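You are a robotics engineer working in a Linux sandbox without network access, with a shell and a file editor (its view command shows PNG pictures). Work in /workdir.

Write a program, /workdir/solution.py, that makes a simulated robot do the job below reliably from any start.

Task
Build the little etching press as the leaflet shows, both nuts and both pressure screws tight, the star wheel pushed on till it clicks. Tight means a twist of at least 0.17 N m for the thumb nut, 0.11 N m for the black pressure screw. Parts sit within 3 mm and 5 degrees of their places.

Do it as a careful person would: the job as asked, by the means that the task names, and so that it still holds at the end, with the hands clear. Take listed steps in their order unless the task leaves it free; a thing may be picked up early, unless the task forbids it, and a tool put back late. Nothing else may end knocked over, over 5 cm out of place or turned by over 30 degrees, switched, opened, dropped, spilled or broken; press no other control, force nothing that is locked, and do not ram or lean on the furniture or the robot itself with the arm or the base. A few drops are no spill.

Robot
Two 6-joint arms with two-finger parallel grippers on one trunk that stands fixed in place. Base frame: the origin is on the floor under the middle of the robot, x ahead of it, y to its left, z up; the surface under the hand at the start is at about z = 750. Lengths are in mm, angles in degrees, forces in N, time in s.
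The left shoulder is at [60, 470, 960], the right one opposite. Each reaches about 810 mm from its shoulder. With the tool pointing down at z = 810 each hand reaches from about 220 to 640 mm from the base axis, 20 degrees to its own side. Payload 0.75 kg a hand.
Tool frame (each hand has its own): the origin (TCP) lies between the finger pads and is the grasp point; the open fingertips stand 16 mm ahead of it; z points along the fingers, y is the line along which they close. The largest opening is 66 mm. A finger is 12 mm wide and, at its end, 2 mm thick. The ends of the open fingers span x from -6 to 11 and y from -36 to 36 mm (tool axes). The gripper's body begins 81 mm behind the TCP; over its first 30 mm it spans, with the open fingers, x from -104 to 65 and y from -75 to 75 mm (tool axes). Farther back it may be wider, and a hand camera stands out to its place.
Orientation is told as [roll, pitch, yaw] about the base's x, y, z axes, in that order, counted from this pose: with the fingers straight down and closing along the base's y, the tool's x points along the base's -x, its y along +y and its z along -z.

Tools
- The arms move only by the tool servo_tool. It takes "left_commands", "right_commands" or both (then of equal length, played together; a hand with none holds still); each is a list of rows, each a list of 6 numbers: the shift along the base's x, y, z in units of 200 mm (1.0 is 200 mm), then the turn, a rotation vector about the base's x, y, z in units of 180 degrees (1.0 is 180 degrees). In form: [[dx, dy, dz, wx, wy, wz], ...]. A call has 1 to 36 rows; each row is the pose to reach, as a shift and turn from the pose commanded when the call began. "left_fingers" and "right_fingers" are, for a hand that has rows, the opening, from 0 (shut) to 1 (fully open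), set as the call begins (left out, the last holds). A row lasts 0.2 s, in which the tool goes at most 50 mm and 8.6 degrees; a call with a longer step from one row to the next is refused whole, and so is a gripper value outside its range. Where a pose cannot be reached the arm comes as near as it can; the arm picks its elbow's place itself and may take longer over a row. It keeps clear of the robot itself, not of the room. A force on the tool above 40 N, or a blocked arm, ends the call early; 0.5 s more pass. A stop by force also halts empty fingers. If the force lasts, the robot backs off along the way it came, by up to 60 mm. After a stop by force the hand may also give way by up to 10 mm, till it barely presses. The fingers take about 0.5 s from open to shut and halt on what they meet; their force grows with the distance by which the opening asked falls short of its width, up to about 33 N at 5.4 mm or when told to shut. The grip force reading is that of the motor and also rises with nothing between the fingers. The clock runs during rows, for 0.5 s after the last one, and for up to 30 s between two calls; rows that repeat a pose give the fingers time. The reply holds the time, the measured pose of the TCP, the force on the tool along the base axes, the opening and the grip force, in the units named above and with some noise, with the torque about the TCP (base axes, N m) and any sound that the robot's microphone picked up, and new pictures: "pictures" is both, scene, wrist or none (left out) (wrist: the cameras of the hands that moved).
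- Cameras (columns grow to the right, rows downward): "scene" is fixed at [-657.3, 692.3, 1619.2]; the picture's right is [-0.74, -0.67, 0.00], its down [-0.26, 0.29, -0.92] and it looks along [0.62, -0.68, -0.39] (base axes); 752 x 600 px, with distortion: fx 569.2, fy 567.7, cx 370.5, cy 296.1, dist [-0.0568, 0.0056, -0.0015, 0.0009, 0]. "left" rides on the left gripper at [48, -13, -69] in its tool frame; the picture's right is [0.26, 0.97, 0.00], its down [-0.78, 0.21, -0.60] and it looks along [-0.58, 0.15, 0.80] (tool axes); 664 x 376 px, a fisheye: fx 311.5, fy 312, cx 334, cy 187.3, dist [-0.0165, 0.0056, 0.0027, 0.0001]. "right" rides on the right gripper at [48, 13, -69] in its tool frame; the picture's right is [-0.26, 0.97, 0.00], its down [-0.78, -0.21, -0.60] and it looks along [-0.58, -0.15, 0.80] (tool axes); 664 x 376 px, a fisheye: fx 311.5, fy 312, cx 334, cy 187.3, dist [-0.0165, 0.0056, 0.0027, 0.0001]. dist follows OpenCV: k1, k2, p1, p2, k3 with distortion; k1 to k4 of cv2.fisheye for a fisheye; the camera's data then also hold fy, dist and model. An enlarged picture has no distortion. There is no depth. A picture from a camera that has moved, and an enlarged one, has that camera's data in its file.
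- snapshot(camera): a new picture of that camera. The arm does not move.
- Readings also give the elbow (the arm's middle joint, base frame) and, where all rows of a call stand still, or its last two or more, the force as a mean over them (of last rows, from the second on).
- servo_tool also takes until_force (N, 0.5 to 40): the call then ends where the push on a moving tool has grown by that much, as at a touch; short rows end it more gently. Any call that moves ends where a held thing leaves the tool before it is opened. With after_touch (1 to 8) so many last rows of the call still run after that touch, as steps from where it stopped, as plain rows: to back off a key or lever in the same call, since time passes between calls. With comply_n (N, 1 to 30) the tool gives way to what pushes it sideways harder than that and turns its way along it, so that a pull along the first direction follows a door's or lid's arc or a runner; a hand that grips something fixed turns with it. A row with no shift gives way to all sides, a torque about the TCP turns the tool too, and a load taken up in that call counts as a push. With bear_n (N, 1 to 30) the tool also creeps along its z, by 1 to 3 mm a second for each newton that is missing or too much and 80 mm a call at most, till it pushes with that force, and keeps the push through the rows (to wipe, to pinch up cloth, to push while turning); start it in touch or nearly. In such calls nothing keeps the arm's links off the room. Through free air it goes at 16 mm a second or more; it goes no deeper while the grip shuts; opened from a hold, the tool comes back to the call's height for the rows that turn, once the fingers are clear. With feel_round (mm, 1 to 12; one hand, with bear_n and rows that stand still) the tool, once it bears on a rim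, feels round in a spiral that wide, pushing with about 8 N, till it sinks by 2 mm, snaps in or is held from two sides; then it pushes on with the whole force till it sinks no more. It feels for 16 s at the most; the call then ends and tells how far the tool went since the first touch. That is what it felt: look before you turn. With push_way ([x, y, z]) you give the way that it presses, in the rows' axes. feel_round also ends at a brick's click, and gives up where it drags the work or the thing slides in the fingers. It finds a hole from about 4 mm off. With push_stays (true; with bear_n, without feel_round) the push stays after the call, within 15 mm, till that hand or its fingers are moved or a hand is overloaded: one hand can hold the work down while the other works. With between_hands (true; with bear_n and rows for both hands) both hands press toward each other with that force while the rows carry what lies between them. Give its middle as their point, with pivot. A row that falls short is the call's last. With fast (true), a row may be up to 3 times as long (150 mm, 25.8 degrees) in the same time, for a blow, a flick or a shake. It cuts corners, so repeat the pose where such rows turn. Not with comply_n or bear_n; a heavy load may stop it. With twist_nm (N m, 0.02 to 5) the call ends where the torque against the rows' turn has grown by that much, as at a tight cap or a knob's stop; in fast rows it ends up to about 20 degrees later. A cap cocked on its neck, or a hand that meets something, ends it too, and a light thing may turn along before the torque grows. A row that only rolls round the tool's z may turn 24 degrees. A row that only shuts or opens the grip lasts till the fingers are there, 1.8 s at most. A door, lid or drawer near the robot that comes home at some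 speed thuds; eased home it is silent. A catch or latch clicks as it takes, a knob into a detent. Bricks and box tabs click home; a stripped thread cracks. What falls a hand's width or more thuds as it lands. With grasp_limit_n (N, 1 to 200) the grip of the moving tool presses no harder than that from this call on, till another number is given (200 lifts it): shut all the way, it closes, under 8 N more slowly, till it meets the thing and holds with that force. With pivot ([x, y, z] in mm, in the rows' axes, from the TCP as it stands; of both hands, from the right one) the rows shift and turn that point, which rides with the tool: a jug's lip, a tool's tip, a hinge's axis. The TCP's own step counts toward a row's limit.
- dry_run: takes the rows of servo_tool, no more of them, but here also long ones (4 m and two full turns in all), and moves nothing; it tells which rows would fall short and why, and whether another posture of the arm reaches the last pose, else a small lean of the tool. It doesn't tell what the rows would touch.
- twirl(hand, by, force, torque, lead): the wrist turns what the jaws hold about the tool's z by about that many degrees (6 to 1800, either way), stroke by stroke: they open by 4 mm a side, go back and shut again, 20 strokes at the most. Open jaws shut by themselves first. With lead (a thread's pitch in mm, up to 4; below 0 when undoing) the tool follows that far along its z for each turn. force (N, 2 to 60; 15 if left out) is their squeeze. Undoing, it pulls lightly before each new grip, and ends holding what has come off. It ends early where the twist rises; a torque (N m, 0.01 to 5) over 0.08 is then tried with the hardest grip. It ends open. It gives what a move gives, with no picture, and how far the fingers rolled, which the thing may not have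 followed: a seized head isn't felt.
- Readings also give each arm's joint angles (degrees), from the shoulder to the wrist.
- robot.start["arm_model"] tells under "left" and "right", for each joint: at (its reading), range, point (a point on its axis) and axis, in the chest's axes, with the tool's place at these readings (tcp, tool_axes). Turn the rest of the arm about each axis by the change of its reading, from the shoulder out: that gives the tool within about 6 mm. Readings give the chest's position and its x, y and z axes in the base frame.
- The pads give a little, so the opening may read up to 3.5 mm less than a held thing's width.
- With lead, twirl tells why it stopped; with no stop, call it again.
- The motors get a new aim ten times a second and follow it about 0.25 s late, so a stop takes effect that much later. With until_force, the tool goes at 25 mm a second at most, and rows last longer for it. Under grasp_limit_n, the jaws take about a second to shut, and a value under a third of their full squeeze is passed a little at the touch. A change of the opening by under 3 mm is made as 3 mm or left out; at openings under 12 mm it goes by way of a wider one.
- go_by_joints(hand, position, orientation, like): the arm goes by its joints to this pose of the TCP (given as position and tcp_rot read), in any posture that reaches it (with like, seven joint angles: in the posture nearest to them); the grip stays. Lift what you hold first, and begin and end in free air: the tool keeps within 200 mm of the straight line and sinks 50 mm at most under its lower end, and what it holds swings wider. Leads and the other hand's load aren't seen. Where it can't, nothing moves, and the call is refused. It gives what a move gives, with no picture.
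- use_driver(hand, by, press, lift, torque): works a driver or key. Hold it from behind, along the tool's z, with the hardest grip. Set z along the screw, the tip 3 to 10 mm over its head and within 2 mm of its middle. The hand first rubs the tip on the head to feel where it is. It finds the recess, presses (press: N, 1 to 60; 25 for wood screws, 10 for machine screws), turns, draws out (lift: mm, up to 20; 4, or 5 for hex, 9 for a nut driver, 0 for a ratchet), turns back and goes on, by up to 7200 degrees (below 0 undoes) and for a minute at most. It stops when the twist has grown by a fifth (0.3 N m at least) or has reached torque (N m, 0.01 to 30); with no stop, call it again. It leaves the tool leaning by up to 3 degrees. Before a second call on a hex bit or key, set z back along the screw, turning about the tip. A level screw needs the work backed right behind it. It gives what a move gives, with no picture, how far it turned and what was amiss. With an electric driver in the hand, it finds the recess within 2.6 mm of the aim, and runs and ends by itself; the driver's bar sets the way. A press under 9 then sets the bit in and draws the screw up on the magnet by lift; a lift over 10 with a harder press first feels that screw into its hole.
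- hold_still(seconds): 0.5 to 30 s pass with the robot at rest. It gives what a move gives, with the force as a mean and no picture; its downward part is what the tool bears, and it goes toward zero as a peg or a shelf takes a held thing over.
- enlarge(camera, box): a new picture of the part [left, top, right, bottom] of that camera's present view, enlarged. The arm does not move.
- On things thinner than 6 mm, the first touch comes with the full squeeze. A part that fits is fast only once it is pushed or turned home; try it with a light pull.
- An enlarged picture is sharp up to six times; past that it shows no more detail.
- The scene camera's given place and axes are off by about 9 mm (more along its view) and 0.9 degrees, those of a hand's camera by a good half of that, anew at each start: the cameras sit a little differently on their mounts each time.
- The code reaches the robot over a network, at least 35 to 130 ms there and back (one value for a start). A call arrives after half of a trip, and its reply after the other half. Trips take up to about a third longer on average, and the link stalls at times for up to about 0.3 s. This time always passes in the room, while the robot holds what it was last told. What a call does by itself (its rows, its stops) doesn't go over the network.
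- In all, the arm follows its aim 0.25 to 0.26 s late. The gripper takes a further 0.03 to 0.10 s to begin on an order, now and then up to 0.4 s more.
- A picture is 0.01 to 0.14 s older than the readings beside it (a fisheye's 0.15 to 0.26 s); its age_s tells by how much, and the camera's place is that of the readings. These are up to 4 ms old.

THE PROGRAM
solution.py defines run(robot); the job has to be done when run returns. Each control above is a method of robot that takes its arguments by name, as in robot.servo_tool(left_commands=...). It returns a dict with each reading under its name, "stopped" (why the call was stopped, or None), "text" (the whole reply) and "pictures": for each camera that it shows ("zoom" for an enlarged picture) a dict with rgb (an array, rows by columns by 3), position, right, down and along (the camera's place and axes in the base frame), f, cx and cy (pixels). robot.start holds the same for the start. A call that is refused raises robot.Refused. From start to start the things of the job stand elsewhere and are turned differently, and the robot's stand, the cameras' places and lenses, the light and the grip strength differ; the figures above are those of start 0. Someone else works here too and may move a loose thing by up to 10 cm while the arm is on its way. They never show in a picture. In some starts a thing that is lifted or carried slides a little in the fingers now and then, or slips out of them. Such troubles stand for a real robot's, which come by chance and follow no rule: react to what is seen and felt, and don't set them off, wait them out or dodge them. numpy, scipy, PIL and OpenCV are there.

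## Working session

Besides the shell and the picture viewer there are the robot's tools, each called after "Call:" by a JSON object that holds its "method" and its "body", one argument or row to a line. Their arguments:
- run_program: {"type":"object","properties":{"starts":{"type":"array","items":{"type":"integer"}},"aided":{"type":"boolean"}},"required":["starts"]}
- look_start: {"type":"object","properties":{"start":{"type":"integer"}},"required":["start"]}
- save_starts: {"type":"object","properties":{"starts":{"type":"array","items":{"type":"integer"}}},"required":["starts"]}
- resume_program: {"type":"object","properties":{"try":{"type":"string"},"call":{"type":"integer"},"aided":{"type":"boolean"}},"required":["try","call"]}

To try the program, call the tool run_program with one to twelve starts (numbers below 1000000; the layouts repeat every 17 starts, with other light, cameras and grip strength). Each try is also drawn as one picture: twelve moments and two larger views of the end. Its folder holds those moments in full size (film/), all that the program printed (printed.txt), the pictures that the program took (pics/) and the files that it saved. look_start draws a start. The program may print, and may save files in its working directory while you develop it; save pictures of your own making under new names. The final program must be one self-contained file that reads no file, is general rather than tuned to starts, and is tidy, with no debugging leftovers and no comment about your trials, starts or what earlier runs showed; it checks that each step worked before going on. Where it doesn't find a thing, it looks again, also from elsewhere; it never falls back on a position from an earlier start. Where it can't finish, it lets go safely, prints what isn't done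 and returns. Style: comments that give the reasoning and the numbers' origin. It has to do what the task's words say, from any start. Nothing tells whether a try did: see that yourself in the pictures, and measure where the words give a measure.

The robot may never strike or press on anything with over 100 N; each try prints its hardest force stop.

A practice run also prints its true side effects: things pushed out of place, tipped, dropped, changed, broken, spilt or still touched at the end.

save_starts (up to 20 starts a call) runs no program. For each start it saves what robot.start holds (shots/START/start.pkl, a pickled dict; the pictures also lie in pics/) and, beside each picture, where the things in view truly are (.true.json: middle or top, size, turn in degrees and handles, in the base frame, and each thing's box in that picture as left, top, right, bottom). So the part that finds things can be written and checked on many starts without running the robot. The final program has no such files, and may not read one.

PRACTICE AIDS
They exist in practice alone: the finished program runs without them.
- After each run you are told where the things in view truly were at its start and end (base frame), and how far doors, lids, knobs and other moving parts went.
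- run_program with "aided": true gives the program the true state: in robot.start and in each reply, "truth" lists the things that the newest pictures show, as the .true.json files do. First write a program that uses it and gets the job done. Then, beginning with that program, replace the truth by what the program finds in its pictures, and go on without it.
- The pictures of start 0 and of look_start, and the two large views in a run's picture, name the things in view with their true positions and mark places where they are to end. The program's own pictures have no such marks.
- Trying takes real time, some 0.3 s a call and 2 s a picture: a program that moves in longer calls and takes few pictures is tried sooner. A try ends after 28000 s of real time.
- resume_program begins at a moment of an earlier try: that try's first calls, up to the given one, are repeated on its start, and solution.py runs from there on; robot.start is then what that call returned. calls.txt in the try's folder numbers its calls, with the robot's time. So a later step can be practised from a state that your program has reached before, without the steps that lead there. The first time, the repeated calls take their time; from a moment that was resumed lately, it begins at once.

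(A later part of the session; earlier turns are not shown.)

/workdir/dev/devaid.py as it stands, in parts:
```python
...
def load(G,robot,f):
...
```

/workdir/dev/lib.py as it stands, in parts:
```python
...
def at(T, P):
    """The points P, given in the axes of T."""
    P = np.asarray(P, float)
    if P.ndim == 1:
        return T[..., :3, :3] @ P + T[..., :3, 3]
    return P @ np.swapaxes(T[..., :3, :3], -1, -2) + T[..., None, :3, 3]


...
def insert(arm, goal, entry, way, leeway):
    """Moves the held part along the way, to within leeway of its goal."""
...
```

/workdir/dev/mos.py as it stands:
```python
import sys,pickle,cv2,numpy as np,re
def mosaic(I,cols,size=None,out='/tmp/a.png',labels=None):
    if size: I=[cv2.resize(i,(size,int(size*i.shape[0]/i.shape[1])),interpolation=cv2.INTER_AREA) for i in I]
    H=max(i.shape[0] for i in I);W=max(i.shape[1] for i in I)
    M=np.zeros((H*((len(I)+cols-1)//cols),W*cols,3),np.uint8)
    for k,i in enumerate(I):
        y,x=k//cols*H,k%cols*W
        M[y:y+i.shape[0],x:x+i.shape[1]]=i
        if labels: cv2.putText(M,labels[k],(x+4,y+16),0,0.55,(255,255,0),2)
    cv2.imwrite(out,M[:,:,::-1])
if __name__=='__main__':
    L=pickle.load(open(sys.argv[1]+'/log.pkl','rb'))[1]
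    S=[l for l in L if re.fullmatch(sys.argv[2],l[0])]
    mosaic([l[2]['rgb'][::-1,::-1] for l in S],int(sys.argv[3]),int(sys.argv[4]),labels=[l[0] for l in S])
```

```bash
cd /workdir/runs; for s in 0 1 9; do echo == $s; awk '/SAVED 0/{f=1} f' 042_start$s/notes.txt | grep -v ' pic ' | cut -c1-260 | head -40; done
```

```text
== 0
72| SAVED 0 205 [('short bearing block', [-176, 345, 1], 0.88), ('lower roller', [-70, 199, 17], 0.73), ('short bearing block', [-105, 147, 1], 0.79), ('guide roller', [-74, 354, 9], 0.78), ('bed', [54, 279, 5], 0.91), ('guide roller', [-75, 289, 9], 0.76), ('
76| plan short bearing block [-176.96  345.8     1.67] take [ 0. inf] finish [ inf 4.33] direct [inf inf] best [11.39   inf]
78| plan short bearing block [-105.83  147.59    1.37] take [0.   2.35] finish [ inf 4.33] direct [  inf 19.62] best [11.   15.69]
78| take left short bearing block lean 0.22 t 164.9
78|   locate short bearing block [0.86, 0.86] 0.7 632 moved [ 0.3   1.12  0.21 -0.   -0.6   0.08] at [-106.19  148.68    1.58] TRUE [-106  149    1] yaw -59.0 tilt 0
78|   near 20 [-0.83  0.48 -2.63 -0.05  0.03  0.17]
78|   locate short bearing block [0.81, 0.81] 0.75 623 moved [ 0.03 -0.19 -0.02 -0.12  0.34 -0.05] at [-106.04  148.57    1.56] TRUE [-106  149    1] yaw -59.0 tilt 0
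78|   near 7 [-1.08  0.73 -1.25 -0.1  -0.25  0.11]
78|   at [ 2.93  0.13  2.24  0.12  0.45 -0.39]
78|   at [-0.36  0.76 -0.95  0.01 -0.05  0.01]
78|   shut 17.4 18.8 33.3 [-0.5   0.8  -0.95 -0.1  -0.15  0.01]
78|   inspect short bearing block 2 0.84 449 slid [-0.34  1.27 -0.    0.1  -0.15 -0.06] w 17.4 at [-106.89  148.32   22.58] TRUE [-107  149   22] yaw -60.0 tilt 0
78| put [inf, 11.0] False [-164.  174.   -5.] lean 0.2
79|   inspect short bearing block 2 0.87 450 slid [ 0.01  0.02  0.05  0.06 -0.1  -0.03] w 17.4 at [-163.89  174.17   29.09] TRUE [-164  174   29] yaw 30.0 tilt 0
79|     in 21.0 [ 0.29 -0.03  1.93] [-0.3  -0.19  0.01] [ 1.3 -1.5  1.8]
79|     in 18.0 [ 0.59 -1.11  0.53] [-0.21 -0.14  0.11] [-2.6  3.6  1.3]
79|     in 15.5 [ 0.27 -0.66  0.53] [-0.04 -0.04  0.11] [-0.5  0.4  2.2]
79|     in 5.0 [ 0.27 -0.91 -0.37] [0.05 0.01 0.01] [ 0.6 -0.6  1.7]
79|     in 0.3 [-0.01 -0.21  0.43] [-0.04 -0.04 -0.39] [-0.1 -1.5  6. ]
79|   inspect short bearing block 2 0.88 450 slid [ 0.04 -0.   -0.05 -0.   -0.01 -0.02] w 17.4 at [-163.94  173.95    1.67] TRUE [-164  174    1] yaw 30.0 tilt 0
79|   locate short bearing block [0.86, 0.86] 0.77 627 moved [ 0.12  0.03  0.49 -0.32 -0.15 -0.38] at [-164.11  174.06    1.34] TRUE [-164  174    1] yaw 30.0 tilt 0
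79| plan short bearing block [-164.11  174.06    1.34] take [0.   0.14] finish [ inf 4.33] direct [ inf 6.01] best [ inf 6.01]
79| take right short bearing block lean 45.32 t 251.5
79|   locate short bearing block [0.87, 0.87] 0.79 522 moved [ 0.   -0.59  0.42  0.2   0.25  0.02] at [-163.59  174.39    1.76] TRUE [-164  174    1] yaw 30.0 tilt 0
79|   near 20 [ 0.89 -1.94  0.35  0.18  0.02  0.48]
79|   locate short bearing block [0.84, 0.84] 0.74 513 moved [-0.16 -0.08  0.1  -0.05 -0.02  0.02] at [-163.45  174.28    1.86] TRUE [-164  174    1] yaw 30.0 tilt 0
79|   near 7 [ 0.5  -1.33  0.17  0.3   0.32 -0.1 ]
79|   at [-1.44  2.03 -0.35  0.02 -0.18 -0.2 ]
79|   at [-0.63  1.33 -0.56 -0.36  0.02 -0.21]
79|   shut 17.4 18.8 33.3 [-0.1   1.11 -0.97 -0.47 -0.06  0.07]
80|   inspect short bearing block 2 0.86 227 slid [ 0.56  1.81 -0.69 -0.39  0.32  0.1 ] w 17.4 at [-165.43  173.44   21.2 ] TRUE [-166  173   21] yaw 30.0 tilt 1
80| put [4.4] True [39.    0.   36.27] lean 45.38
80| no way [ 67.79  60.69  64.35 -60.9   30.1   81.19] [ 23.53  67.11  30.09  41.89  69.13 -80.29]
80| TROUBLE there is no way to bring the short bearing block
80| put [6.9] True [39.    0.   36.27] lean 45.38
81| no way [ 67.77  60.62  64.41 -60.9   30.08  81.17] [ 23.53  67.11  30.09  41.89  69.13 -80.29]
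81| TROUBLE there is no way to bring the short bearing block
81| put [9.4] True [39.    0.   36.27] lean 45.38
81| no way [ 67.77  60.56  64.45 -60.86  30.09  81.13] [ 23.53  67.11  30.09  41.89  69.13 -80.29]
81| TROUBLE there is no way to bring the short bearing block
== 1
63| SAVED 0 214 [('short bearing block', [-5, 413, 0], 0.84), ('guide roller', [-75, 354, 9], 0.71), ('bed', [55, 315, 2], 0.77), ('guide roller', [-75, 289, 9], 0.75), ('lower roller', [-70, 199, 16], 0.73), ('short bearing block', [-185, 144, 1], 0.85), ('th
63| plan short bearing block [-185.35  144.08    1.29] take [ 0. inf] finish [4.09  inf] direct [6.39  inf] best [6.39  inf]
66| plan short bearing block [ -5.92 413.44  -0.08] take [ 0. inf] finish [4.09  inf] direct [19.02   inf] best [11.4  inf]
66| take left short bearing block lean 44.67 t 179.8
66|   locate short bearing block [0.88, 0.88] 0.79 627 moved [-0.22 -0.78  0.11 -0.73  0.69 -0.01] at [-184.9   144.64    1.39] TRUE [-185  145    1] yaw -117.0 tilt 0
66|   near 20 [ 0.81 -0.55  0.66 -0.06 -0.37  0.  ]
66|   locate short bearing block [0.82, 0.82] 0.78 595 moved [-0.02  0.33  0.28  0.04 -0.11  0.05] at [-185.03  144.33    1.67] TRUE [-185  145    1] yaw -117.0 tilt 0
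66|   near 7 [ 0.64  0.25 -0.14  0.08  0.08 -0.14]
66|   at [-0.18 -0.27 -0.58  0.07  0.18 -0.13]
66|   shut 17.3 18.8 32.9 [-0.2  -0.14 -0.31 -0.    0.18 -0.06]
66|   inspect short bearing block 2 0.89 400 slid [-0.69  0.39 -0.35  0.19 -0.24  0.38] w 17.3 at [-184.94  144.93   25.62] TRUE [-185  145   25] yaw -117.0 tilt 0
66| put [5.5] True [39.    0.   34.25] lean 45.42
66| no way [-60.41  54.82  76.8   37.25  78.64  36.5 ] [ -26.62   72.8    19.39  -42.81   68.04 -110.67]
66| TROUBLE there is no way to bring the short bearing block
67| put [8.0] True [39.    0.   34.25] lean 45.42
67| no way [-60.37  54.81  76.77  37.18  78.72  36.56] [ -26.62   72.8    19.39  -42.81   68.04 -110.67]
67| TROUBLE there is no way to bring the short bearing block
67| put [10.5] True [39.    0.   34.25] lean 45.42
68| no way [-60.37  54.77  76.8   37.19  78.73  36.57] [ -26.62   72.8    19.39  -42.81   68.04 -110.67]
68| TROUBLE there is no way to bring the short bearing block
68| put [11.9] True [39.    0.   80.77] lean 45.42
68| no way [-60.35  54.73  76.85  37.19  78.71  36.57] [ -26.62   72.8    19.39  -42.81   68.04 -110.67]
68| TROUBLE there is no way to bring the short bearing block
69| put [13.6] True [39.    0.   34.25] lean 45.42
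69| no way [-60.34  54.73  76.86  37.2   78.69  36.57] [ -26.62   72.8    19.39  -42.81   68.04 -110.67]
69| TROUBLE there is no way to bring the short bearing block
69| put [14.8] True [39.  0. 95.] lean 48.42
70| no way [-60.33  54.69  76.89  37.21  78.7   36.58] [ -25.93   71.31   23.9   -46.89   65.55 -106.72]
70| TROUBLE there is no way to bring the short bearing block
73| put [16.3, 12.0] False [-110.93  112.92    9.  ] lean 44.58
73|   inspect short bearing block 2 0.87 399 slid [ 0.06 -0.01 -0.03 -0.09 -0.18 -0.12] w 17.3 at [-115.43  111.73   36.14] TRUE [-115  112   36] yaw 156.0 tilt 90
73|     in 21.0 [-0.34 -1.91  0.43] [-0.35 -0.11 -0.23] [-2.  4.  1.]
73|     in 18.0 [0.52 0.04 0.87] [-0.11 -0.08  0.07] [-1.9  3.   1.6]
73|     in 15.5 [-1.2  -0.34 -0.29] [ 0.25  0.17 -0.12] [-2.6  4.4  2.7]
73|     in 5.0 [ 1.12 -0.2   1.13] [-0.11  0.02 -0.28] [-2.9  2.5  2.4]
73|     in 0.3 [ 0.08 -1.08  0.88] [-0.04  0.04  0.08] [-1.1  3.4  2.4]
73|   inspect short bearing block 2 0.85 399 slid [ 0.02  0.02 -0.03  0.14 -0.03  0.1 ] w 17.3 at [-115.64  109.54   10.16] TRUE [-115  110   10] yaw 141.0 tilt 90
73|   locate short bearing block [0.46, 0.81] 0.76 592 moved [ 0.7   0.97 -0.18 -0.22  0.23 -0.09] at [-115.48  109.46    9.99] TRUE [-115  110    9] yaw 4.0 tilt 90
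73| plan short bearing block [-115.48  109.46    9.99] take [ 0. inf] finish [5.59  inf] direct [5.98  inf] best [5.98  inf]
73| take left short bearing block lean 37.28 t 313.7
== 9
71| SAVED 0 215 [('short bearing block', [-35, 390, 0], 0.58), ('guide roller', [-75, 354, 9], 0.78), ('guide roller', [-75, 289, 9], 0.77), ('lower roller', [-70, 199, 17], 0.81), ('bed', [55, 280, 6], 0.89), ('short bearing block', [-90, 126, 0], 0.75), ('ta
74| plan short bearing block [-90.95 126.56  -0.79] take [ 0. inf] finish [2.41  inf] direct [inf inf] best [15.52   inf]
77| plan short bearing block [-35.24 390.32  -0.95] take [inf inf] finish [2.41  inf] direct [inf inf] best [inf inf]
77| take left short bearing block lean 0.39 t 187.4
77| ODD {'head pan, tilt': [2.8, 50.5]}
77| ODD {'head pan, tilt': [2.8, 50.5]}
77| ODD {'head pan, tilt': [2.8, 50.5]}
77|   locate short bearing block [0.73, 0.73] 0.47 546 moved [-0.18  0.58 -0.4   0.35  1.45 -0.07] at [-90.51 126.24  -0.39] TRUE [-91 127   1] yaw 147.0 tilt 0
77| ODD {'head pan, tilt': [2.8, 50.5]}
77|   near 20 [-0.2   0.71 -1.47 -0.06 -0.09  0.13]
77|   locate short bearing block [0.68, 0.68] 0.2 467 moved [-0.    0.54  0.37  0.31 -0.19  0.01] at [-90.1  125.95  -0.76] TRUE [-91 127   1] yaw 147.0 tilt 0
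77| ODD {'head pan, tilt': [2.8, 50.5]}
77|   near 7 [-0.35  0.01 -0.87 -0.24 -0.21  0.14]
77| ODD {'head pan, tilt': [2.8, 50.5]}
77|   at [-0.73 -0.05  0.23 -0.12 -0.21  0.15]
77| ODD {'head pan, tilt': [2.8, 50.5]}
77|   shut 17.4 18.8 33.1 [ 0.11 -0.23  0.13 -0.03 -0.    0.05]
77| ODD {'head pan, tilt': [2.8, 50.5]}
77|   inspect short bearing block 2 0.67 320 slid [ 2.15 -0.65 -2.9  -0.4  -0.71  0.27] w 17.4 at [-93.89 127.55  25.77] TRUE [-94 128  25] yaw 146.0 tilt 1
77| put [inf, 16.1] False [-164.   174.     6.7] lean 0.8
77| ODD {'head pan, tilt': [2.8, 50.5]}
78|   inspect short bearing block 2 0.69 319 slid [ 0.08  0.01 -0.17  0.11  0.03 -0.03] w 17.4 at [-164.36  174.07   26.05] TRUE [-164  174   25] yaw -150.0 tilt 1
78| ODD {'head pan, tilt': [2.8, 50.5]}
78|     in 21.0 [-0.73 -0.28  0.02] [0.05 0.08 0.07] [1.3 0.2 2.5]
78| ODD {'head pan, tilt': [2.8, 50.5]}
78|     in 18.0 [-0.84 -0.19  0.32] [0.05 0.08 0.07] [ 0.4 -1.6  1.4]
78| ODD {'head pan, tilt': [2.8, 50.5]}
78|     in 15.5 [-0.95 -0.18  0.32] [0.13 0.13 0.07] [ 0.8 -1.1  3.1]
78| ODD {'head pan, tilt': [2.8, 50.5]}
78|     in 5.0 [ 0.1   0.68 -0.27] [ 0.11  0.14 -0.05] [ 0.2 -1.2  1.4]
78| ODD {'head pan, tilt': [2.8, 50.5]}
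78|     in 0.3 [0.43 0.11 1.32] [-0.1  -0.09  0.05] [-1.   1.2  8.4]
78|   inspect short bearing block 2 0.68 315 slid [ 0.05  0.01 -0.06  0.33 -0.07  0.06] w 17.4 at [-163.7   174.38    2.6 ] TRUE [-163  175    2] yaw -150.0 tilt 1
78| ODD {'head pan, tilt': [2.8, 50.5]}
78| ODD {'head pan, tilt': [2.8, 50.5]}
78|   locate short bearing block [0.71, 0.71] 0.33 543 moved [0.21 1.18 1.33 0.31 0.89 0.02] at [-163.16  174.84   -0.48] TRUE [-163  175    1] yaw -150.0 tilt 0
81| plan short bearing block [-163.16  174.84   -0.48] take [ 0. inf] finish [2.41  inf] direct [inf inf] best [15.52   inf]
81| take left short bearing block lean 0.95 t 301.4
81| ODD {'head pan, tilt': [2.8, 50.5]}
81| ODD {'head pan, tilt': [2.8, 50.5]}
```

```bash
cd /workdir/runs; for s in 3 9 13 7; do echo == $s; grep -E 'TROUBLE|SAVED|STROKE|no way|dry run' 042_start$s/notes.txt | cut -c1-200 | head -70; done; tail -3 042_start0/notes.txt | cut -c1-200; ls /workdir/dev
```

```text
== 3
64| SAVED 0 186 [('short bearing block', [-152, 340, 0], 0.8), ('guide roller', [-75, 289, 9], 0.71), ('guide roller', [-75, 354, 9], 0.71), ('bed', [55, 280, 8], 0.9), ('lower roller', [-70, 199, 16]
76| TROUBLE the short bearing block does not go in
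78| TROUBLE the short bearing block does not go in
78| TROUBLE the short bearing block does not go in
79| TROUBLE the short bearing block does not go in
84| TROUBLE the short bearing block does not go in
88| TROUBLE the short bearing block does not go in
92| TROUBLE the short bearing block does not go in
96| TROUBLE the short bearing block is not where it was put
== 9
71| SAVED 0 215 [('short bearing block', [-35, 390, 0], 0.58), ('guide roller', [-75, 354, 9], 0.78), ('guide roller', [-75, 289, 9], 0.77), ('lower roller', [-70, 199, 17], 0.81), ('bed', [55, 280, 6
81| TROUBLE there is no place for the short bearing block as it is held
84| TROUBLE there is no place for the short bearing block as it is held
87| TROUBLE there is no place for the short bearing block as it is held
90| TROUBLE there is no place for the short bearing block as it is held
94| TROUBLE there is no place for the short bearing block as it is held
97| TROUBLE there is no place for the short bearing block as it is held
100| TROUBLE there is no place for the short bearing block as it is held
103| TROUBLE there is no place for the short bearing block as it is held
== 13
74| SAVED 0 282 [('guide roller', [-74, 353, 4], 0.77), ('guide roller', [-75, 289, 9], 0.76), ('lower roller', [-70, 199, 16], 0.73), ('bed', [54, 279, 7], 0.88), ('short bearing block', [-205, 231, 
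78| no way [  3.38  50.78  46.8   38.25  69.61 112.18] [-53.32  33.14  95.26   3.11  34.3   -7.84]
78| no way [  3.38  50.78  46.8   38.25  69.61 112.18] [-53.21  37.78  94.29   3.3   30.64  -7.99]
78| TROUBLE there is no way to the short bearing block
83| no way [  3.41  50.78  46.91  38.27  69.52 112.14] [-53.32  33.14  95.26   3.11  34.3   -7.84]
83| no way [  3.41  50.78  46.91  38.27  69.52 112.14] [-53.21  37.78  94.29   3.3   30.64  -7.99]
83| TROUBLE there is no way to the short bearing block
87| no way [  3.43  50.83  46.94  38.32  69.54 112.09] [-53.32  33.14  95.26   3.11  34.3   -7.84]
87| no way [  3.43  50.83  46.94  38.32  69.54 112.09] [-53.21  37.78  94.29   3.3   30.64  -7.99]
87| TROUBLE there is no way to the short bearing block
96| SAVED far short block 1 318 t 432.4 287.7 MB 227
99| TROUBLE no grip gets the short bearing block to its seat
102| TROUBLE the short bearing block lies otherwise than was planned for
103| SAVED near short block 2 359 t 505.8 287.7 MB 227
105| SAVED lower roller 3 387 t 547.9 287.7 MB 227
106| SAVED right guide roller 4 414 t 588.5 287.7 MB 227
107| SAVED left guide roller 5 441 t 625.5 287.7 MB 227
110| SAVED bed 6 536 t 758.1 287.7 MB 227
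111| no way [-37.37  44.41  70.33   1.04  62.97  53.57] [-65.85  54.1   55.85   6.07  80.85  23.29]
111| no way [-37.37  44.41  70.33   1.04  62.97  53.57] [-65.53  55.19  59.81   6.22  75.8   23.08]
111| TROUBLE there is no way to the felt
111| TROUBLE the left arm was stopped: stopped in row 8 (left hand): the held thing left the tool; the commanded pose is now the measured one
114| TROUBLE the right arm was stopped: stopped in row 6 (right hand): the held thing left the tool; the commanded pose is now the measured one
120| SAVED felt 7 649 t 922.2 905.6 MB 243
121| SAVED long-shafted roller 8 679 t 927.5 964.6 MB 243
127| SAVED far tall block 9 709 t 927.5 1020.2 MB 243
131| dry run refuses [  -4.5    38.41  112.99   49.09   58.92 -148.38] [ 75.03  54.54  75.28 -58.9   52.61 -66.99] 30 right hand would fall short: row 27, 28, 29, 30 (row 27: the arm would meet the ro
131| TROUBLE there is no way to bring the tall bearing block
136| dry run refuses [  -4.47   38.42  112.96   49.01   58.97 -148.3 ] [ 78.59  55.18  73.98 -45.11  73.34 -49.59] 29 right hand would fall short: row 26, 27, 28, 29 (row 26: the arm would meet the ro
136| TROUBLE there is no way to bring the tall bearing block
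142| SAVED near tall block 10 766 t 927.5 1120.8 MB 243
144| SAVED crosshead 11 823 t 1220.5 1159.8 MB 243
154| TROUBLE the right arm was stopped: stopped in row 7 (right hand): the held thing left the tool; the commanded pose is now the measured one
157| TROUBLE the right arm was stopped: stopped in row 6 (right hand): the arm was blocked (hand on something outside); the commanded pose is now the measured one
164| STROKE left 320 lean 0.0 t 1447.5
165| TROUBLE the left arm cannot reach that far
== 7
69| SAVED 0 194 [('guide roller', [-75, 355, 10], 0.75), ('bed', [55, 282, 4], 0.93), ('short bearing block', [-3, 241, 1], 0.88), ('guide roller', [-75, 290, 9], 0.78), ('lower roller', [-70, 200, 17
75| SAVED far short block 1 223 t 299.8 259.6 MB 231
77| SAVED near short block 2 249 t 341.2 259.6 MB 231
78| SAVED lower roller 3 280 t 388.4 259.6 MB 231
80| no way [ 59.98  69.09  37.86  14.24  55.34 141.71] [  47.73   44.63   78.45  -14.17   32.26 -120.67]
80| TROUBLE there is no way to bring the guide roller
80| no way [ 59.99  68.98  37.95  14.21  55.22 141.73] [31.61 66.58 40.25 37.96 82.6  14.49]
80| TROUBLE there is no way to bring the guide roller
81| no way [ 60.    68.96  37.88  14.26  55.23 141.73] [  47.73   44.63   78.45  -14.17   32.26 -120.67]
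81| TROUBLE there is no way to bring the guide roller
81| no way [ 59.98  69.02  37.66  14.28  55.41 141.65] [31.61 66.58 40.25 37.96 82.6  14.49]
81| TROUBLE there is no way to bring the guide roller
81| no way [ 60.02  68.9   37.8   14.25  55.24 141.69] [ 39.46  42.13  95.96 112.69  16.17 120.41]
81| TROUBLE there is no way to bring the guide roller
81| no way [ 60.02  68.92  37.66  14.23  55.36 141.73] [31.61 66.58 40.25 37.96 82.6  14.49]
81| TROUBLE there is no way to bring the guide roller
82| no way [ 60.02  68.82  37.78  14.31  55.25 141.67] [  47.73   44.63   78.45  -14.17   32.26 -120.67]
82| TROUBLE there is no way to bring the guide roller
83| SAVED right guide roller 4 338 t 432.6 480.1 MB 231
83| SAVED left guide roller 5 366 t 522.5 488.8 MB 231
86| SAVED bed 6 439 t 623.4 488.8 MB 231
87| SAVED felt 7 469 t 663.1 488.8 MB 231
88| SAVED long-shafted roller 8 500 t 669.2 708.8 MB 231
90| SAVED far tall block 9 531 t 669.2 764.5 MB 231
92| SAVED near tall block 10 558 t 669.2 803.9 MB 231
94| SAVED crosshead 11 594 t 669.2 861.4 MB 231
95| STROKE right 128 lean 30.0 t 899.8
99| SAVED far thumb nut 12 781 t 669.2 1226.2 MB 231
100| STROKE left 320 lean 0.0 t 669.2
102| SAVED near thumb nut 13 912 t 1528.9 1273.9 MB 231
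104| SAVED look at the bed 14 940 t 1575.0 1545.9 MB 231
110| STROKE right 120 lean 37.5 t 1630.6
114| SAVED far pressure screw 15 1133 t 1580.7 1962.2 MB 231
115| STROKE right 156 lean 22.5 t 1998.1
115| TROUBLE there is no way to the pressure screw
116| STROKE right 148 lean 15.0 t 2010.0
117| TROUBLE there is no way to the pressure screw
117| TROUBLE the pressure screw is not where it was
129| TROUBLE the pressure screw is nowhere to be seen
144| TROUBLE the pressure screw is nowhere to be seen
156| TROUBLE the pressure screw is nowhere to be seen
171| TROUBLE the pressure screw is nowhere to be seen
185| TROUBLE the pressure screw is nowhere to be seen
197| TROUBLE the pressure screw is nowhere to be seen
215| TROUBLE the pressure screw is nowhere to be seen
227| TROUBLE the pressure screw is nowhere to be seen
87|      pic 11
87|   locate short bearing block [0.4, 0.53] 0.28 530 moved [-0.96  3.32  3.19  0.62  6.4  -0.26] at [-119.15  110.31   12.26] TRUE [-118  111    9] yaw -178.0 tilt 90
87|      pic 12
__pycache__
build.py
c1.py
c2.py
core.py
devaid.py
dl.py
dv.py
ed.py
err7left.pkl
err7right.pkl
ex.py
f1.py
f2.py
g1.py
g2.py
g3.py
k1.pkl
k1.py
k2.pkl
k2.py
k3.py
kin.py
kin0.py
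km.py
lib.py
lint.py
mos.py
p1.py
p2.py
p3.py
p4.py
pl.pkl
pl1.py
pl2.py
pl3.py
pl4.py
pl5.py
pl6.py
pl7.py
plot.py
q1.py
s1.py
s2.py
s2b.py
s3.py
s4.py
t1.py
t2.py
truth.py
v1.py
x_cal.py
x_fine.py
x_job.py
x_noise.py
x_nut.py
x_play.py
x_star.py
x_stiff.py
x_survey.py
```

```bash
cd /workdir/dev; cat pl7.py; cat truth.py; cat build.py; sed -n 60,183p ../src/10_geometry.py
```

```text
import pickle,numpy as np,sys,glob
np.set_printoptions(precision=1,suppress=True,linewidth=220)
L=[l for f in glob.glob(f'../runs/{sys.argv[1]}_*/fine.pkl') for l in pickle.load(open(f,'rb'))]
print(np.sort([l[1][2] for l in L if l[0]==0]))
for v in sorted({l[0] for l in L}):
    S=np.array([l[2] for l in L if l[0]==v]);print('var',v,len(S))
    for j,n in enumerate(('rad','tan','z','rot')): print('  rms',n,np.sqrt((S[...,j]**2).mean(0)),'max',abs(S[...,j]).max(0))
import json,glob,numpy as np
FR={0:(555,-100),1:(555,50),2:(455,100),3:(455,-100),6:(455,-100),4:(505,-150),5:(555,0),16:(555,0),7:(455,0),8:(455,100),12:(455,100),13:(455,100),15:(455,100),9:(505,150),10:(505,150),11:(455,150),14:(455,50)}
def things(k):
    L={}
    for f in glob.glob(f'/workdir/shots/{k%17}/pics/*.true.json'):
        for t in json.load(open(f))['things']:
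            t['w']=np.array(t['centre'])-[*FR[k%17],765];L[(t['name'],tuple(t['centre']))]=t
    return list(L.values())
if __name__=='__main__':
  for k in range(17):
    print(k,FR[k],' '.join('%s(%d,%d,%d%s)'%(t['name'].split()[0][:2]+t['name'].split()[-1][0],*t['w'],'/%d'%t['tilt'] if t['tilt'] and 'screw' not in t['name'] else '') for t in things(k) if any(w in t['name'] for w in('block','nut','screw','star'))))
import sys,glob,re
final='final' in sys.argv
src=''.join(open(f).read() for f in sorted(glob.glob('/workdir/src/[0-9]*.py')))
if final: src=''.join(l for l in src.splitlines(True) if '# DEV' not in l)
open('/workdir/dev/lib.py','w').write(src)
extra=[a for a in sys.argv[1:] if a.endswith('.py')]
if extra: src+='\n'+open(extra[0]).read()
if 'lib' not in sys.argv: open('/workdir/solution.py','w').write(src)


def angle(a, b):
    return np.degrees(np.arccos(np.clip((unit(a) * unit(b)).sum(-1), -1, 1)))


def grid(xs, ys, zs):
    return [(x, y, z) for x in xs for y in ys for z in zs]


def between(a, b, pitch):
    """Points from a to b, both included, at most pitch apart."""
    a, b = np.asarray(a, float), np.asarray(b, float)
    return np.linspace(a, b, int(length(b - a) / pitch) + 2)


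# ---------------------------------------------------------------------------------------------
# Solid models, built of convex pieces.
# ---------------------------------------------------------------------------------------------
def loft(bottom, top):
    """The corners and edges of the solid between two outlines."""
    n = len(bottom)
    edges = [e for i in range(n) for e in ((i, (i + 1) % n), (n + i, n + (i + 1) % n), (i, n + i))]
    return np.vstack([bottom, top]).astype(float), edges


def prism(outline, axis, lo, hi):
    outline = np.array(outline, float)
    return loft(np.insert(outline, axis, lo, 1), np.insert(outline, axis, hi, 1))


def box(x0, x1, y0, y1, z0, z1):
    return prism([(x0, y0), (x1, y0), (x1, y1), (x0, y1)], 2, z0, z1)


def lathe(profile, T=SAME):
    """The cones of a turned part from its (z, radius) profile."""
    return [(T, *a, *b) for a, b in zip(profile, profile[1:]) if b[0] > a[0]]


def circle(centre, r, n, T=SAME):
    a = np.arange(n) * 2 * np.pi / n
    out = np.c_[np.cos(a), np.sin(a), 0 * a]
    return at(T, centre + r * out), np.cross(Z, out) @ T[:3, :3].T


class Shape:
    """A solid that can tell what it hides and which of its edges an eye sees."""
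    SKEW = np.array([.36, .48, .8])     # any direction that no edge has

    def __init__(self, prisms=(), cones=(), balls=(), rings=(), lines=(), pitch=1.0):
        self.cones, self.balls, self.pitch = cones, balls, pitch
        self.bodies = [V for V, _ in prisms]
        self.bodies += [np.vstack([circle(z0 * Z, r0, 16, T)[0], circle(z1 * Z, r1, 16, T)[0]])
                        for T, z0, r0, z1, r1 in cones]
        self.bodies += [np.vstack([circle(c + r * np.sin(a) * Z, r * np.cos(a), 8)[0]
                                   for a in (-1.2, -.45, .45, 1.2)]) for c, r in balls]
        self.corners = np.vstack(self.bodies)
        self.middle = (self.corners.min(0) + self.corners.max(0)) / 2
        self.radius = length(self.corners - self.middle).max()
        planes = [np.unique(ConvexHull(V).equations.round(6), axis=0) for V in self.bodies]
        self.planes = np.vstack(planes).astype(np.float32)
        self.first = np.cumsum([0] + [len(p) for p in planes[:-1]])

        pieces = [self.line(V[i], V[j]) for V, edges in prisms for i, j in edges]
        if pieces:
            # Where two pieces meet flush, half or all of a small ring round the seam is solid: no edge.
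            P, D = map(np.vstack, zip(*pieces))
            u = unit(np.cross(D, self.SKEW))
            solid = sum(self.holds(P + .15 * (np.cos(a) * u + np.sin(a) * np.cross(D, u))).astype(int)
                        for a in np.arange(24) * np.pi / 12 + .05)
            keep = (np.abs(solid - 12) > 1) & (solid < 23)
            pieces = [(P[keep], D[keep])]
        pieces += [self.line(*np.array(ends, float)) for ends in lines]
        rims = {(id(T), z, r): (z * Z, r, T) for T, z0, r0, z1, r1 in cones for z, r in ((z0, r0), (z1, r1))}
        for centre, r, T in list(rims.values()) + [(np.array(c, float), r, SAME) for c, r in rings]:
            pieces.append(circle(centre, r, max(int(2 * np.pi * r / pitch), 12), T))
        self.P, self.D = map(np.vstack, zip(*pieces))
        self.sketches = {}

    def line(self, a, b):
        n = max(int(round(length(b - a) / self.pitch)), 1)
        return a + np.outer((np.arange(n) + .5) / n, b - a), np.tile(unit(b - a), (n, 1))

    def holds(self, P, grow=0.):
        heights = P.astype(np.float32) @ self.planes[:, :3].T + self.planes[:, 3]
        return (np.maximum.reduceat(heights, self.first, axis=1) < grow).any(1)

    def hides(self, P, eye, grow=-.08):
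        """Which lines of sight from the eye to the points P pass through the solid."""
        normals, offsets = self.planes[:, :3], self.planes[:, 3] - np.float32(grow)
        s, e = P.astype(np.float32) @ normals.T + offsets, normals @ eye.astype(np.float32) + offsets
        with np.errstate(divide='ignore', invalid='ignore'):
            t = s / (s - e)
        enter = np.maximum.reduceat(np.where(s > 0, np.where(e > 0, 2, t), 0), self.first, axis=1)
        leave = np.minimum.reduceat(np.where((s <= 0) & (e > 0), t, 1), self.first, axis=1)
        return (enter < leave).any(1)

    def edges(self, eye):
        """Points and directions of the edges and outlines that the eye sees."""
        pieces = [(self.P, self.D)]
        for T, z0, r0, z1, r1 in self.cones:
            e = at(inv(T), eye)
            c = (r0 + (r1 - r0) / (z1 - z0) * (e[2] - z0)) / max(np.hypot(e[0], e[1]), 1e-6)
            if abs(c) < .98:
                for a in np.arctan2(e[1], e[0]) + np.arccos(c) * np.array([1, -1]):
                    out = np.array([np.cos(a), np.sin(a), 0])
                    pieces.append(self.line(*at(T, [r0 * out + z0 * Z, r1 * out + z1 * Z])))
        for c, r in self.balls:
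            w, k = unit(eye - c), r / length(eye - c)
            u = unit(np.cross(w, self.SKEW))
            pieces.append(circle(r * k * Z, r * np.sqrt(1 - k * k), 24, pose(c, np.c_[u, np.cross(w, u), w])))
        P, D = map(np.vstack, zip(*pieces))
        seen = ~self.hides(P, eye)
        return P[seen], D[seen]

    def sketch(self, eye):
        """Some 70 of those edge points, kept for directions about 12 degrees apart: for quick searches."""
        key = tuple(np.round(unit(eye - self.middle) * 5).astype(int))
        if key not in self.sketches:
            P, D = self.edges(self.middle + 250 * unit(np.array(key) + .1))
            pick = np.linspace(0, len(P) - 1, 70).astype(int)
            self.sketches[key] = P[pick], D[pick]
        return self.sketches[key]
```

View /workdir/runs/042_start9/film.png

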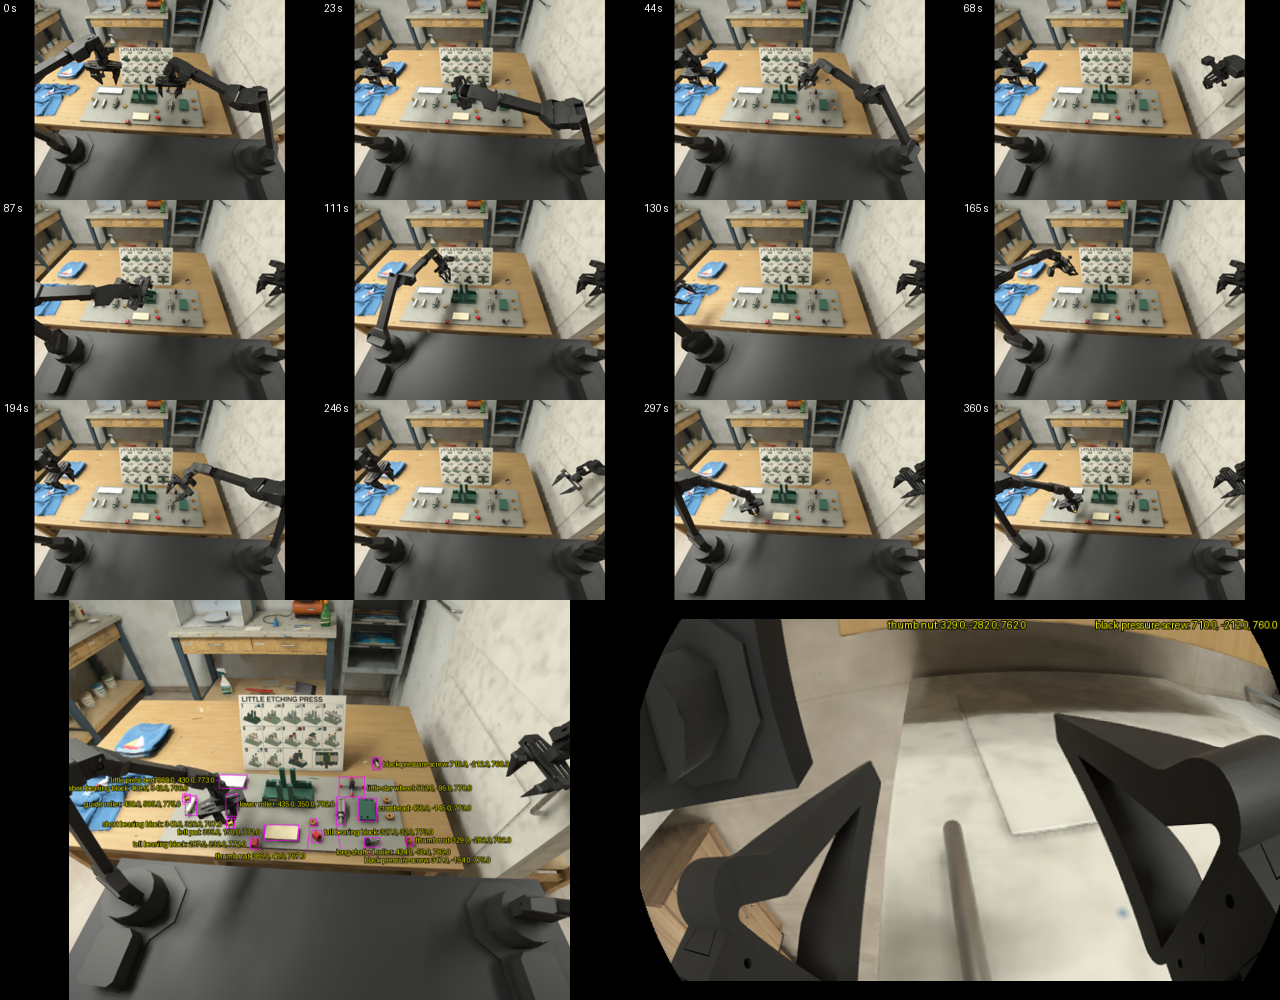

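```bash
cd /workdir/runs; tail -5 042_start9/calls.txt | cut -c1-400; ls 042_start9 | head -40; python - <<'EOF'
import pickle,sys,numpy as np
sys.path.insert(0,'/workdir/dev')
import lib
np.set_printoptions(precision=1,suppress=True,linewidth=200)
class U(pickle.Unpickler):
    def find_class(s,m,n):
        return getattr(lib,n) if hasattr(lib,n) and not m.startswith('numpy') else super().find_class(m,n)
st=U(open('042_start9/s0.pkl','rb')).load()
for a in st['arms']: print(a['name'],a['q'],a['told'][:3,3],a['errors'])
print([(p[0],lib.at(p[1]['T'],[0,0,0]),p[2]) for p in st['parts']])
print(st['start'].keys())
EOF
```

```text
258 344.7 s hold_still
259 349.1 s hold_still
260 352.8 s hold_still
261 356.3 s hold_still
262 360.1 s hold_still
calls.txt
film
film.png
k001_locate.jpg
k002_locate.jpg
k003_inspect.jpg
k004_inspect.jpg
k005_inspect.jpg
k006_locate.jpg
k007_locate.jpg
k008_locate.jpg
k009_inspect.jpg
notes.txt
pics
printed.txt
s0.pkl
solution.py
left [  9.8  -5.6 100.1   0.   80.3 -74.1] [ 342.9  519.  1041.7] [ 2.4 -7.7 -4.7  0.1 -0.2 -0.1 -0.   0.2  0.   0.7  0.1 -0.4  4.2 -4.6 -3.5 -0.3 -0.2 -0.2]
right [14.1 18.  97.7 36.  59.  72.9] [ 421. -276.  951.] [  7.3 -13.2  -4.5   0.3   0.3  -0.5  -0.    0.1  -0.6   1.7  -0.9  -1.1  -1.2   2.9  -6.2  -0.2   0.    0. ]
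[('short bearing block', array([-34.8, 389.4,  -6.7]), np.float64(0.5807799042849511)), ('guide roller', array([-75.5, 354.3,   9.6]), np.float64(0.7803687709067336)), ('guide roller', array([-75.5, 289.2,   9.8]), np.float64(0.772591894174576)), ('lower roller', array([-70.3, 199.3,  17. ]), np.float64(0.8055794132294811)), ('bed', array([ 55.3, 280. ,   2.8]), np.float64(0.8902432047433011)), ('short bearing block', array([-90.9, 126.6,   5.1]), np.float64(0.7460911794464131)), ('tall bearing block', array([-217.1,   81.8,   -4.9]), np.float64(0.7996645335380007)), ('felt', array([-170.6,    0.4,    4.7]), np.float64(0.8881616561884997)), ('thumb nut', array([-120.5, -102.7,   -4.3]), np.float64(0.8708849755655338)), ('long-shafted roller', array([ -59.9, -200.2,   16.7]), np.float64(0.7316655132664539)), ('tall bearing block', array([-178.4, -118.5,   -4.8]), np.float64(0.8298440959322617)), ('crosshead', array([ -54.5, -295.4,    3.8]), np.float64(0.8178092283245711)), ('star wheel', array([  56.9, -244.8,   -4.9]), np.float64(0.7028435415343672)), ('wooden bush', array([  -5. , -374.6,   -6.4]), np.float64(0.6061363173469843)), ('pressure screw', array([-183.9, -327.7,    9.4]), np.float64(0.743240721795092)), ('wooden bush', array([ -79.3, -375.5,   -6.6]), np.float64(0.7918045416343941)), ('thumb nut', array([-174.8, -425.6,   -1.4]), np.float64(0.848237839710926)), ('pressure screw', array([ 185.4, -371.6,  -11.9]), np.float64(0.7275488433252157))]
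dict_keys(['stopped', 'text', 't', 'left_position', 'left_tcp_rot', 'left_wrist_force', 'left_wrist_torque', 'left_grip_width', 'left_grasp_force', 'left_joint angles', 'left_elbow', 'right_position', 'right_tcp_rot', 'right_wrist_force', 'right_wrist_torque', 'right_grip_width', 'right_grasp_force', 'right_joint angles', 'right_elbow', 'chest position', 'chest axes', 'head pan, tilt', 'truth', 'pictures', 'arm_model'])
```

```bash
cd /workdir/runs; awk '/SAVED 0/{f=1} f' 042_start3/notes.txt | grep -v ' pic ' | grep -v ODD | cut -c1-220 | head -75
```

```text
64| SAVED 0 186 [('short bearing block', [-152, 340, 0], 0.8), ('guide roller', [-75, 289, 9], 0.71), ('guide roller', [-75, 354, 9], 0.71), ('bed', [55, 280, 8], 0.9), ('lower roller', [-70, 199, 16], 0.67), ('short bea
68| plan short bearing block [-152.28  340.07    0.96] take [ 0. inf] finish [6.9  2.83] direct [inf inf] best [9.05  inf]
71| plan short bearing block [-69.22 150.91   1.64] take [0.   2.23] finish [6.9  2.83] direct [inf inf] best [ 9.05 13.5 ]
71| take left short bearing block lean 0.07 t 176.7
71|   locate short bearing block [0.83, 0.83] 0.75 594 moved [-0.21 -0.24 -0.06 -0.07 -0.12  0.  ] at [-69.17 150.59   1.58] TRUE [-69 151   1] yaw -38.0 tilt 0
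71|   near 20 [-0.9   0.1  -2.34  0.02 -0.28 -0.19]
72|   locate short bearing block [0.78, 0.78] 0.74 581 moved [ 0.38 -0.1  -0.08 -0.05  0.15 -0.03] at [-68.85 150.84   1.5 ] TRUE [-69 151   1] yaw -38.0 tilt 0
72|   near 7 [ 0.42 -0.26 -2.03 -0.15 -0.24  0.04]
72|   at [-0.34  0.08  0.05 -0.07 -0.36  0.21]
72|   shut 17.3 18.8 32.9 [ 0.39 -0.16  0.56 -0.14  0.15  0.13]
72|   inspect short bearing block 2 0.84 413 slid [ 0.13 -0.83 -0.23 -0.24  0.27 -0.07] w 17.3 at [-71.4  153.64  21.71] TRUE [-72 154  22] yaw -38.0 tilt 1
72| put [inf, 9.0] False [-116.  110.   -5.] lean 0.16
72|   inspect short bearing block 2 0.83 414 slid [ 0.01  0.03 -0.05  0.15  0.06  0.02] w 17.3 at [-115.03  109.18   29.32] TRUE [-115  109   29] yaw -90.0 tilt 0
72|     in 21.0 [ 1.08 -0.72  1.98] [ 0.04 -0.3  -0.13] [1.1 0.  1.2]
72|     in 18.0 [-0.06  0.39 -0.69] [-0.17 -0.03 -0.2 ] [ 0.4 -1.1  1.6]
72|     in 15.5 [-0.55  0.85 -0.58] [ 0.22  0.29 -0.1 ] [-2.6  5.8  1.5]
72|     in 5.0 [ 0.41 -0.79  1.42] [-0.36 -0.15 -0.16] [ 1.3 -1.2  1.4]
72|     in 0.3 [ 0.86 -1.86  3.83] [-0.65 -0.26 -0.15] [-2.1  2.7  1.4]
72|     in -0.7 [-0.01 -0.4   1.63] [-0.26 -0.05 -0.15] [-4.   6.4  1.4]
72|   inspect short bearing block 2 0.83 414 slid [ 0.04  0.01 -0.1   0.01  0.03 -0.02] w 17.3 at [-114.97  110.06    1.83] TRUE [-115  110    1] yaw -90.0 tilt 0
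72|   locate short bearing block [0.56, 0.52] 0.2 646 moved [ 0.59 -0.43  0.64 -0.05 -3.57 -0.02] at [-115.78  109.58    1.47] TRUE [-115  110    1] yaw -90.0 tilt 0
73| plan short bearing block [-115.78  109.58    1.47] take [0.02 0.02] finish [6.9  2.83] direct [ inf 4.07] best [ inf 4.07]
73| take right short bearing block lean 3.57 t 248.8
73|   locate short bearing block [0.68, 0.68] 0.49 665 moved [ 0.65  0.73 -0.25  0.28 -2.64 -0.19] at [-115.38  110.28    1.24] TRUE [-115  110    1] yaw -90.0 tilt 0
73|   near 20 [ 0.71  0.   -0.7  -0.07  0.01  0.05]
73|   locate short bearing block [0.49, 0.49] 0.29 591 moved [ 0.05 -0.01  0.07 -0.24  0.14 -0.16] at [-115.32  110.29    1.32] TRUE [-115  110    1] yaw -90.0 tilt 0
73|   near 7 [ 1.37  0.3   1.34 -0.24  0.27 -0.17]
73|   at [-0.96 -1.33 -1.32  0.28 -0.3   0.  ]
73|   at [-0.57 -1.29 -0.92  0.28 -0.28  0.2 ]
73|   shut 17.6 18.8 32.6 [-0.47 -1.49 -0.9   0.28 -0.16  0.39]
73|   inspect short bearing block 2 0.56 425 slid [ 1.   -0.65 -3.34  1.9   0.05  0.4 ] w 17.6 at [-115.14  105.03   25.8 ] TRUE [-114  106   23] yaw -91.0 tilt 1
73| put [4.6] True [39.    0.   48.41] lean 1.63
75|   inspect short bearing block 92 0.66 423 slid [-6.93  0.14  3.26  2.37 30.59  1.41] w 17.6 at [ 40.17  -2.25 126.14] TRUE [ 40  -2 123] yaw 90.0 tilt 6
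75|   track [0.79, 0.79] 637 [-0.17  0.33 -0.19  0.02  0.05 -0.04] TRUE none
75| put [5.6] True [38.83  0.3  52.45] lean 31.08
76|   inspect short bearing block 2 0.69 418 slid [ 0.52  0.05 -0.19  0.05 -1.73 -0.19] w 17.6 at [ 40.    -0.51 125.54] TRUE [ 40   1 122] yaw -90.0 tilt 32
76|   track [0.87, 0.87] 402 [ 0.25 -0.32 -0.14 -0.07  0.01 -0.05] TRUE none
76|     in 61.55 [-1.84  0.8   0.3 ] [-0.07  0.14 -0.02] [-8.6 -4.3 -0.3]
76|     in 58.55 [2.29 1.13 0.78] [ 0.02 -0.04 -0.22] [-1.8 -1.   0.2]
76|     in 56.05 [ 1.19  0.06 -0.12] [-0.07 -0.03 -0.22] [ 8.5  6.  -0.5]
76|     in 45.55 [-0.07  2.34  6.15] [ 0.84 -0.32 -0.16] [0.6 1.6 5.7]
76|     in 44.55 [0.04 2.44 7.14] [ 0.84 -0.4  -0.11] [-6.5 -2.2  3.9]
76|     in 42.55 [0.34 2.51 8.94] [ 0.74 -0.4  -0.01] [-7.5 -3.1  6.9]
76|     felt round 48.77
76|     in 44.55 [-0.4  -0.31  4.11] [ 0.15 -0.21  0.08] [-4.1 -3.7  4.2]
76|     in 23.55 [-0.02  0.63 23.07] [ 1.36 -0.75  0.29] [-7.8 -7.8 20.6]
76|     in 22.55 [ 0.29  1.26 23.48] [ 1.46 -0.84  0.34] [ -9.6 -10.2  23.5]
76|     in 20.55 [ 0.31  1.63 24.99] [ 1.66 -0.85  0.04] [-15.2 -12.2  23.7]
76|     felt round 45.78
76|     in 22.55 [ 0.32  1.93 22.92] [ 1.78 -0.5   0.34] [-8.1 -8.9 23. ]
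76|     felt round 45.68
76|     in 22.55 [ 0.47  2.22 22.7 ] [ 1.67 -0.68  0.14] [-15.  -11.3  22.2]
76|     in 66.55 [-0.55 -1.53 -8.92] [-0.37  0.15  0.08] [ 2.1  0.6 -4.1]
76| TROUBLE the short bearing block does not go in
76| put [7.8] True [39.25 -0.36 50.43] lean 29.36
77|   inspect short bearing block 2 0.71 408 slid [ 1.77  0.45 -3.92 -0.75 -5.56  0.58] w 17.6 at [ 37.98  -2.89 127.22] TRUE [ 39   0 124] yaw -91.0 tilt 34
77|   track [0.84, 0.84] 524 [ 0.5  -0.18 -0.02 -0.07  0.01 -0.09] TRUE none
77| put [8.1] True [39.5  -0.24 56.5 ] lean 23.75
77|   inspect short bearing block 2 0.73 396 slid [-0.32  0.07 -1.33 -0.04  6.64  0.36] w 17.6 at [ 39.8   -2.34 126.14] TRUE [ 41   1 121] yaw -90.0 tilt 28
77|   track [0.86, 0.86] 557 [ 0.63 -0.15 -0.09 -0.07 -0.01 -0.09] TRUE none
77| put [8.3] True [39.63 -0.21 54.48] lean 30.35
77|   inspect short bearing block 2 0.79 374 slid [ 2.27  0.31 -5.05 -0.12  6.66  0.45] w 17.6 at [ 40.71  -7.46 130.06] TRUE [ 41   2 122] yaw -90.0 tilt 35
77|   track [0.88, 0.88] 409 [ 0.6  -0.1  -0.03 -0.07  0.02 -0.02] TRUE none
77| put [8.8] True [39.6  -0.11 60.55] lean 36.98
77|   inspect short bearing block 2 0.79 368 slid [-0.03 -0.    0.05  0.01 -0.01 -0.01] w 17.6 at [ 41.2   -1.9  125.52] TRUE [ 42   8 119] yaw -90.0 tilt 41
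77|   track [0.86, 0.86] 345 [ 0.58 -0.11 -0.28 -0.08  0.   -0.  ] TRUE none
77|     in 53.45 [0.38 0.56 1.12] [ 0.26 -0.19 -0.02] [ 1.6 -0.2  2.4]
77|     in 50.45 [-0.64  0.25 -0.72] [-0.03  0.21  0.18] [-1.6 -1.   1.3]
77|     in 47.95 [-0.53  0.25  1.67] [-0.03  0.13  0.22] [-0.4 -0.7  4.8]
77|     in 37.45 [ 5.36 -1.7   9.47] [ 0.58 -0.59 -0.42] [ 2.  -4.2 11.6]
77|     in 36.45 [ 6.25 -2.56 10.05] [ 0.68 -0.75 -0.64] [-0.1 -3.9  9.4]
77|     in 34.45 [ 6.65 -2.64 11.84] [ 0.78 -0.75 -0.64] [-2.  -6.  11.6]
77|     felt round 44.35
77|     in 36.45 [ 6.4  -4.96  7.78] [ 0.48 -0.27 -0.88] [-1.  -5.2 10.8]
78|     felt round 44.14
```

```bash
cd /workdir/dev; cat km.py; python km.py 042_start3 6 7 8 9 10 12
```

```text
import sys,glob,cv2
from mos import mosaic
d=sys.argv[1];F=[glob.glob(f'/workdir/runs/{d}/k{int(n):03d}_*')[0] for n in sys.argv[2:]]
mosaic([cv2.resize(i,(int(460*i.shape[1]/i.shape[0]),460)) if i.shape[1]<=470 else cv2.resize(i,(460,int(460*i.shape[0]/i.shape[1]))) for i in [cv2.imread(f)[::-1,::-1,::-1] for f in F]],min(len(F),3),labels=[f.split('/')[-1] for f in F])
```

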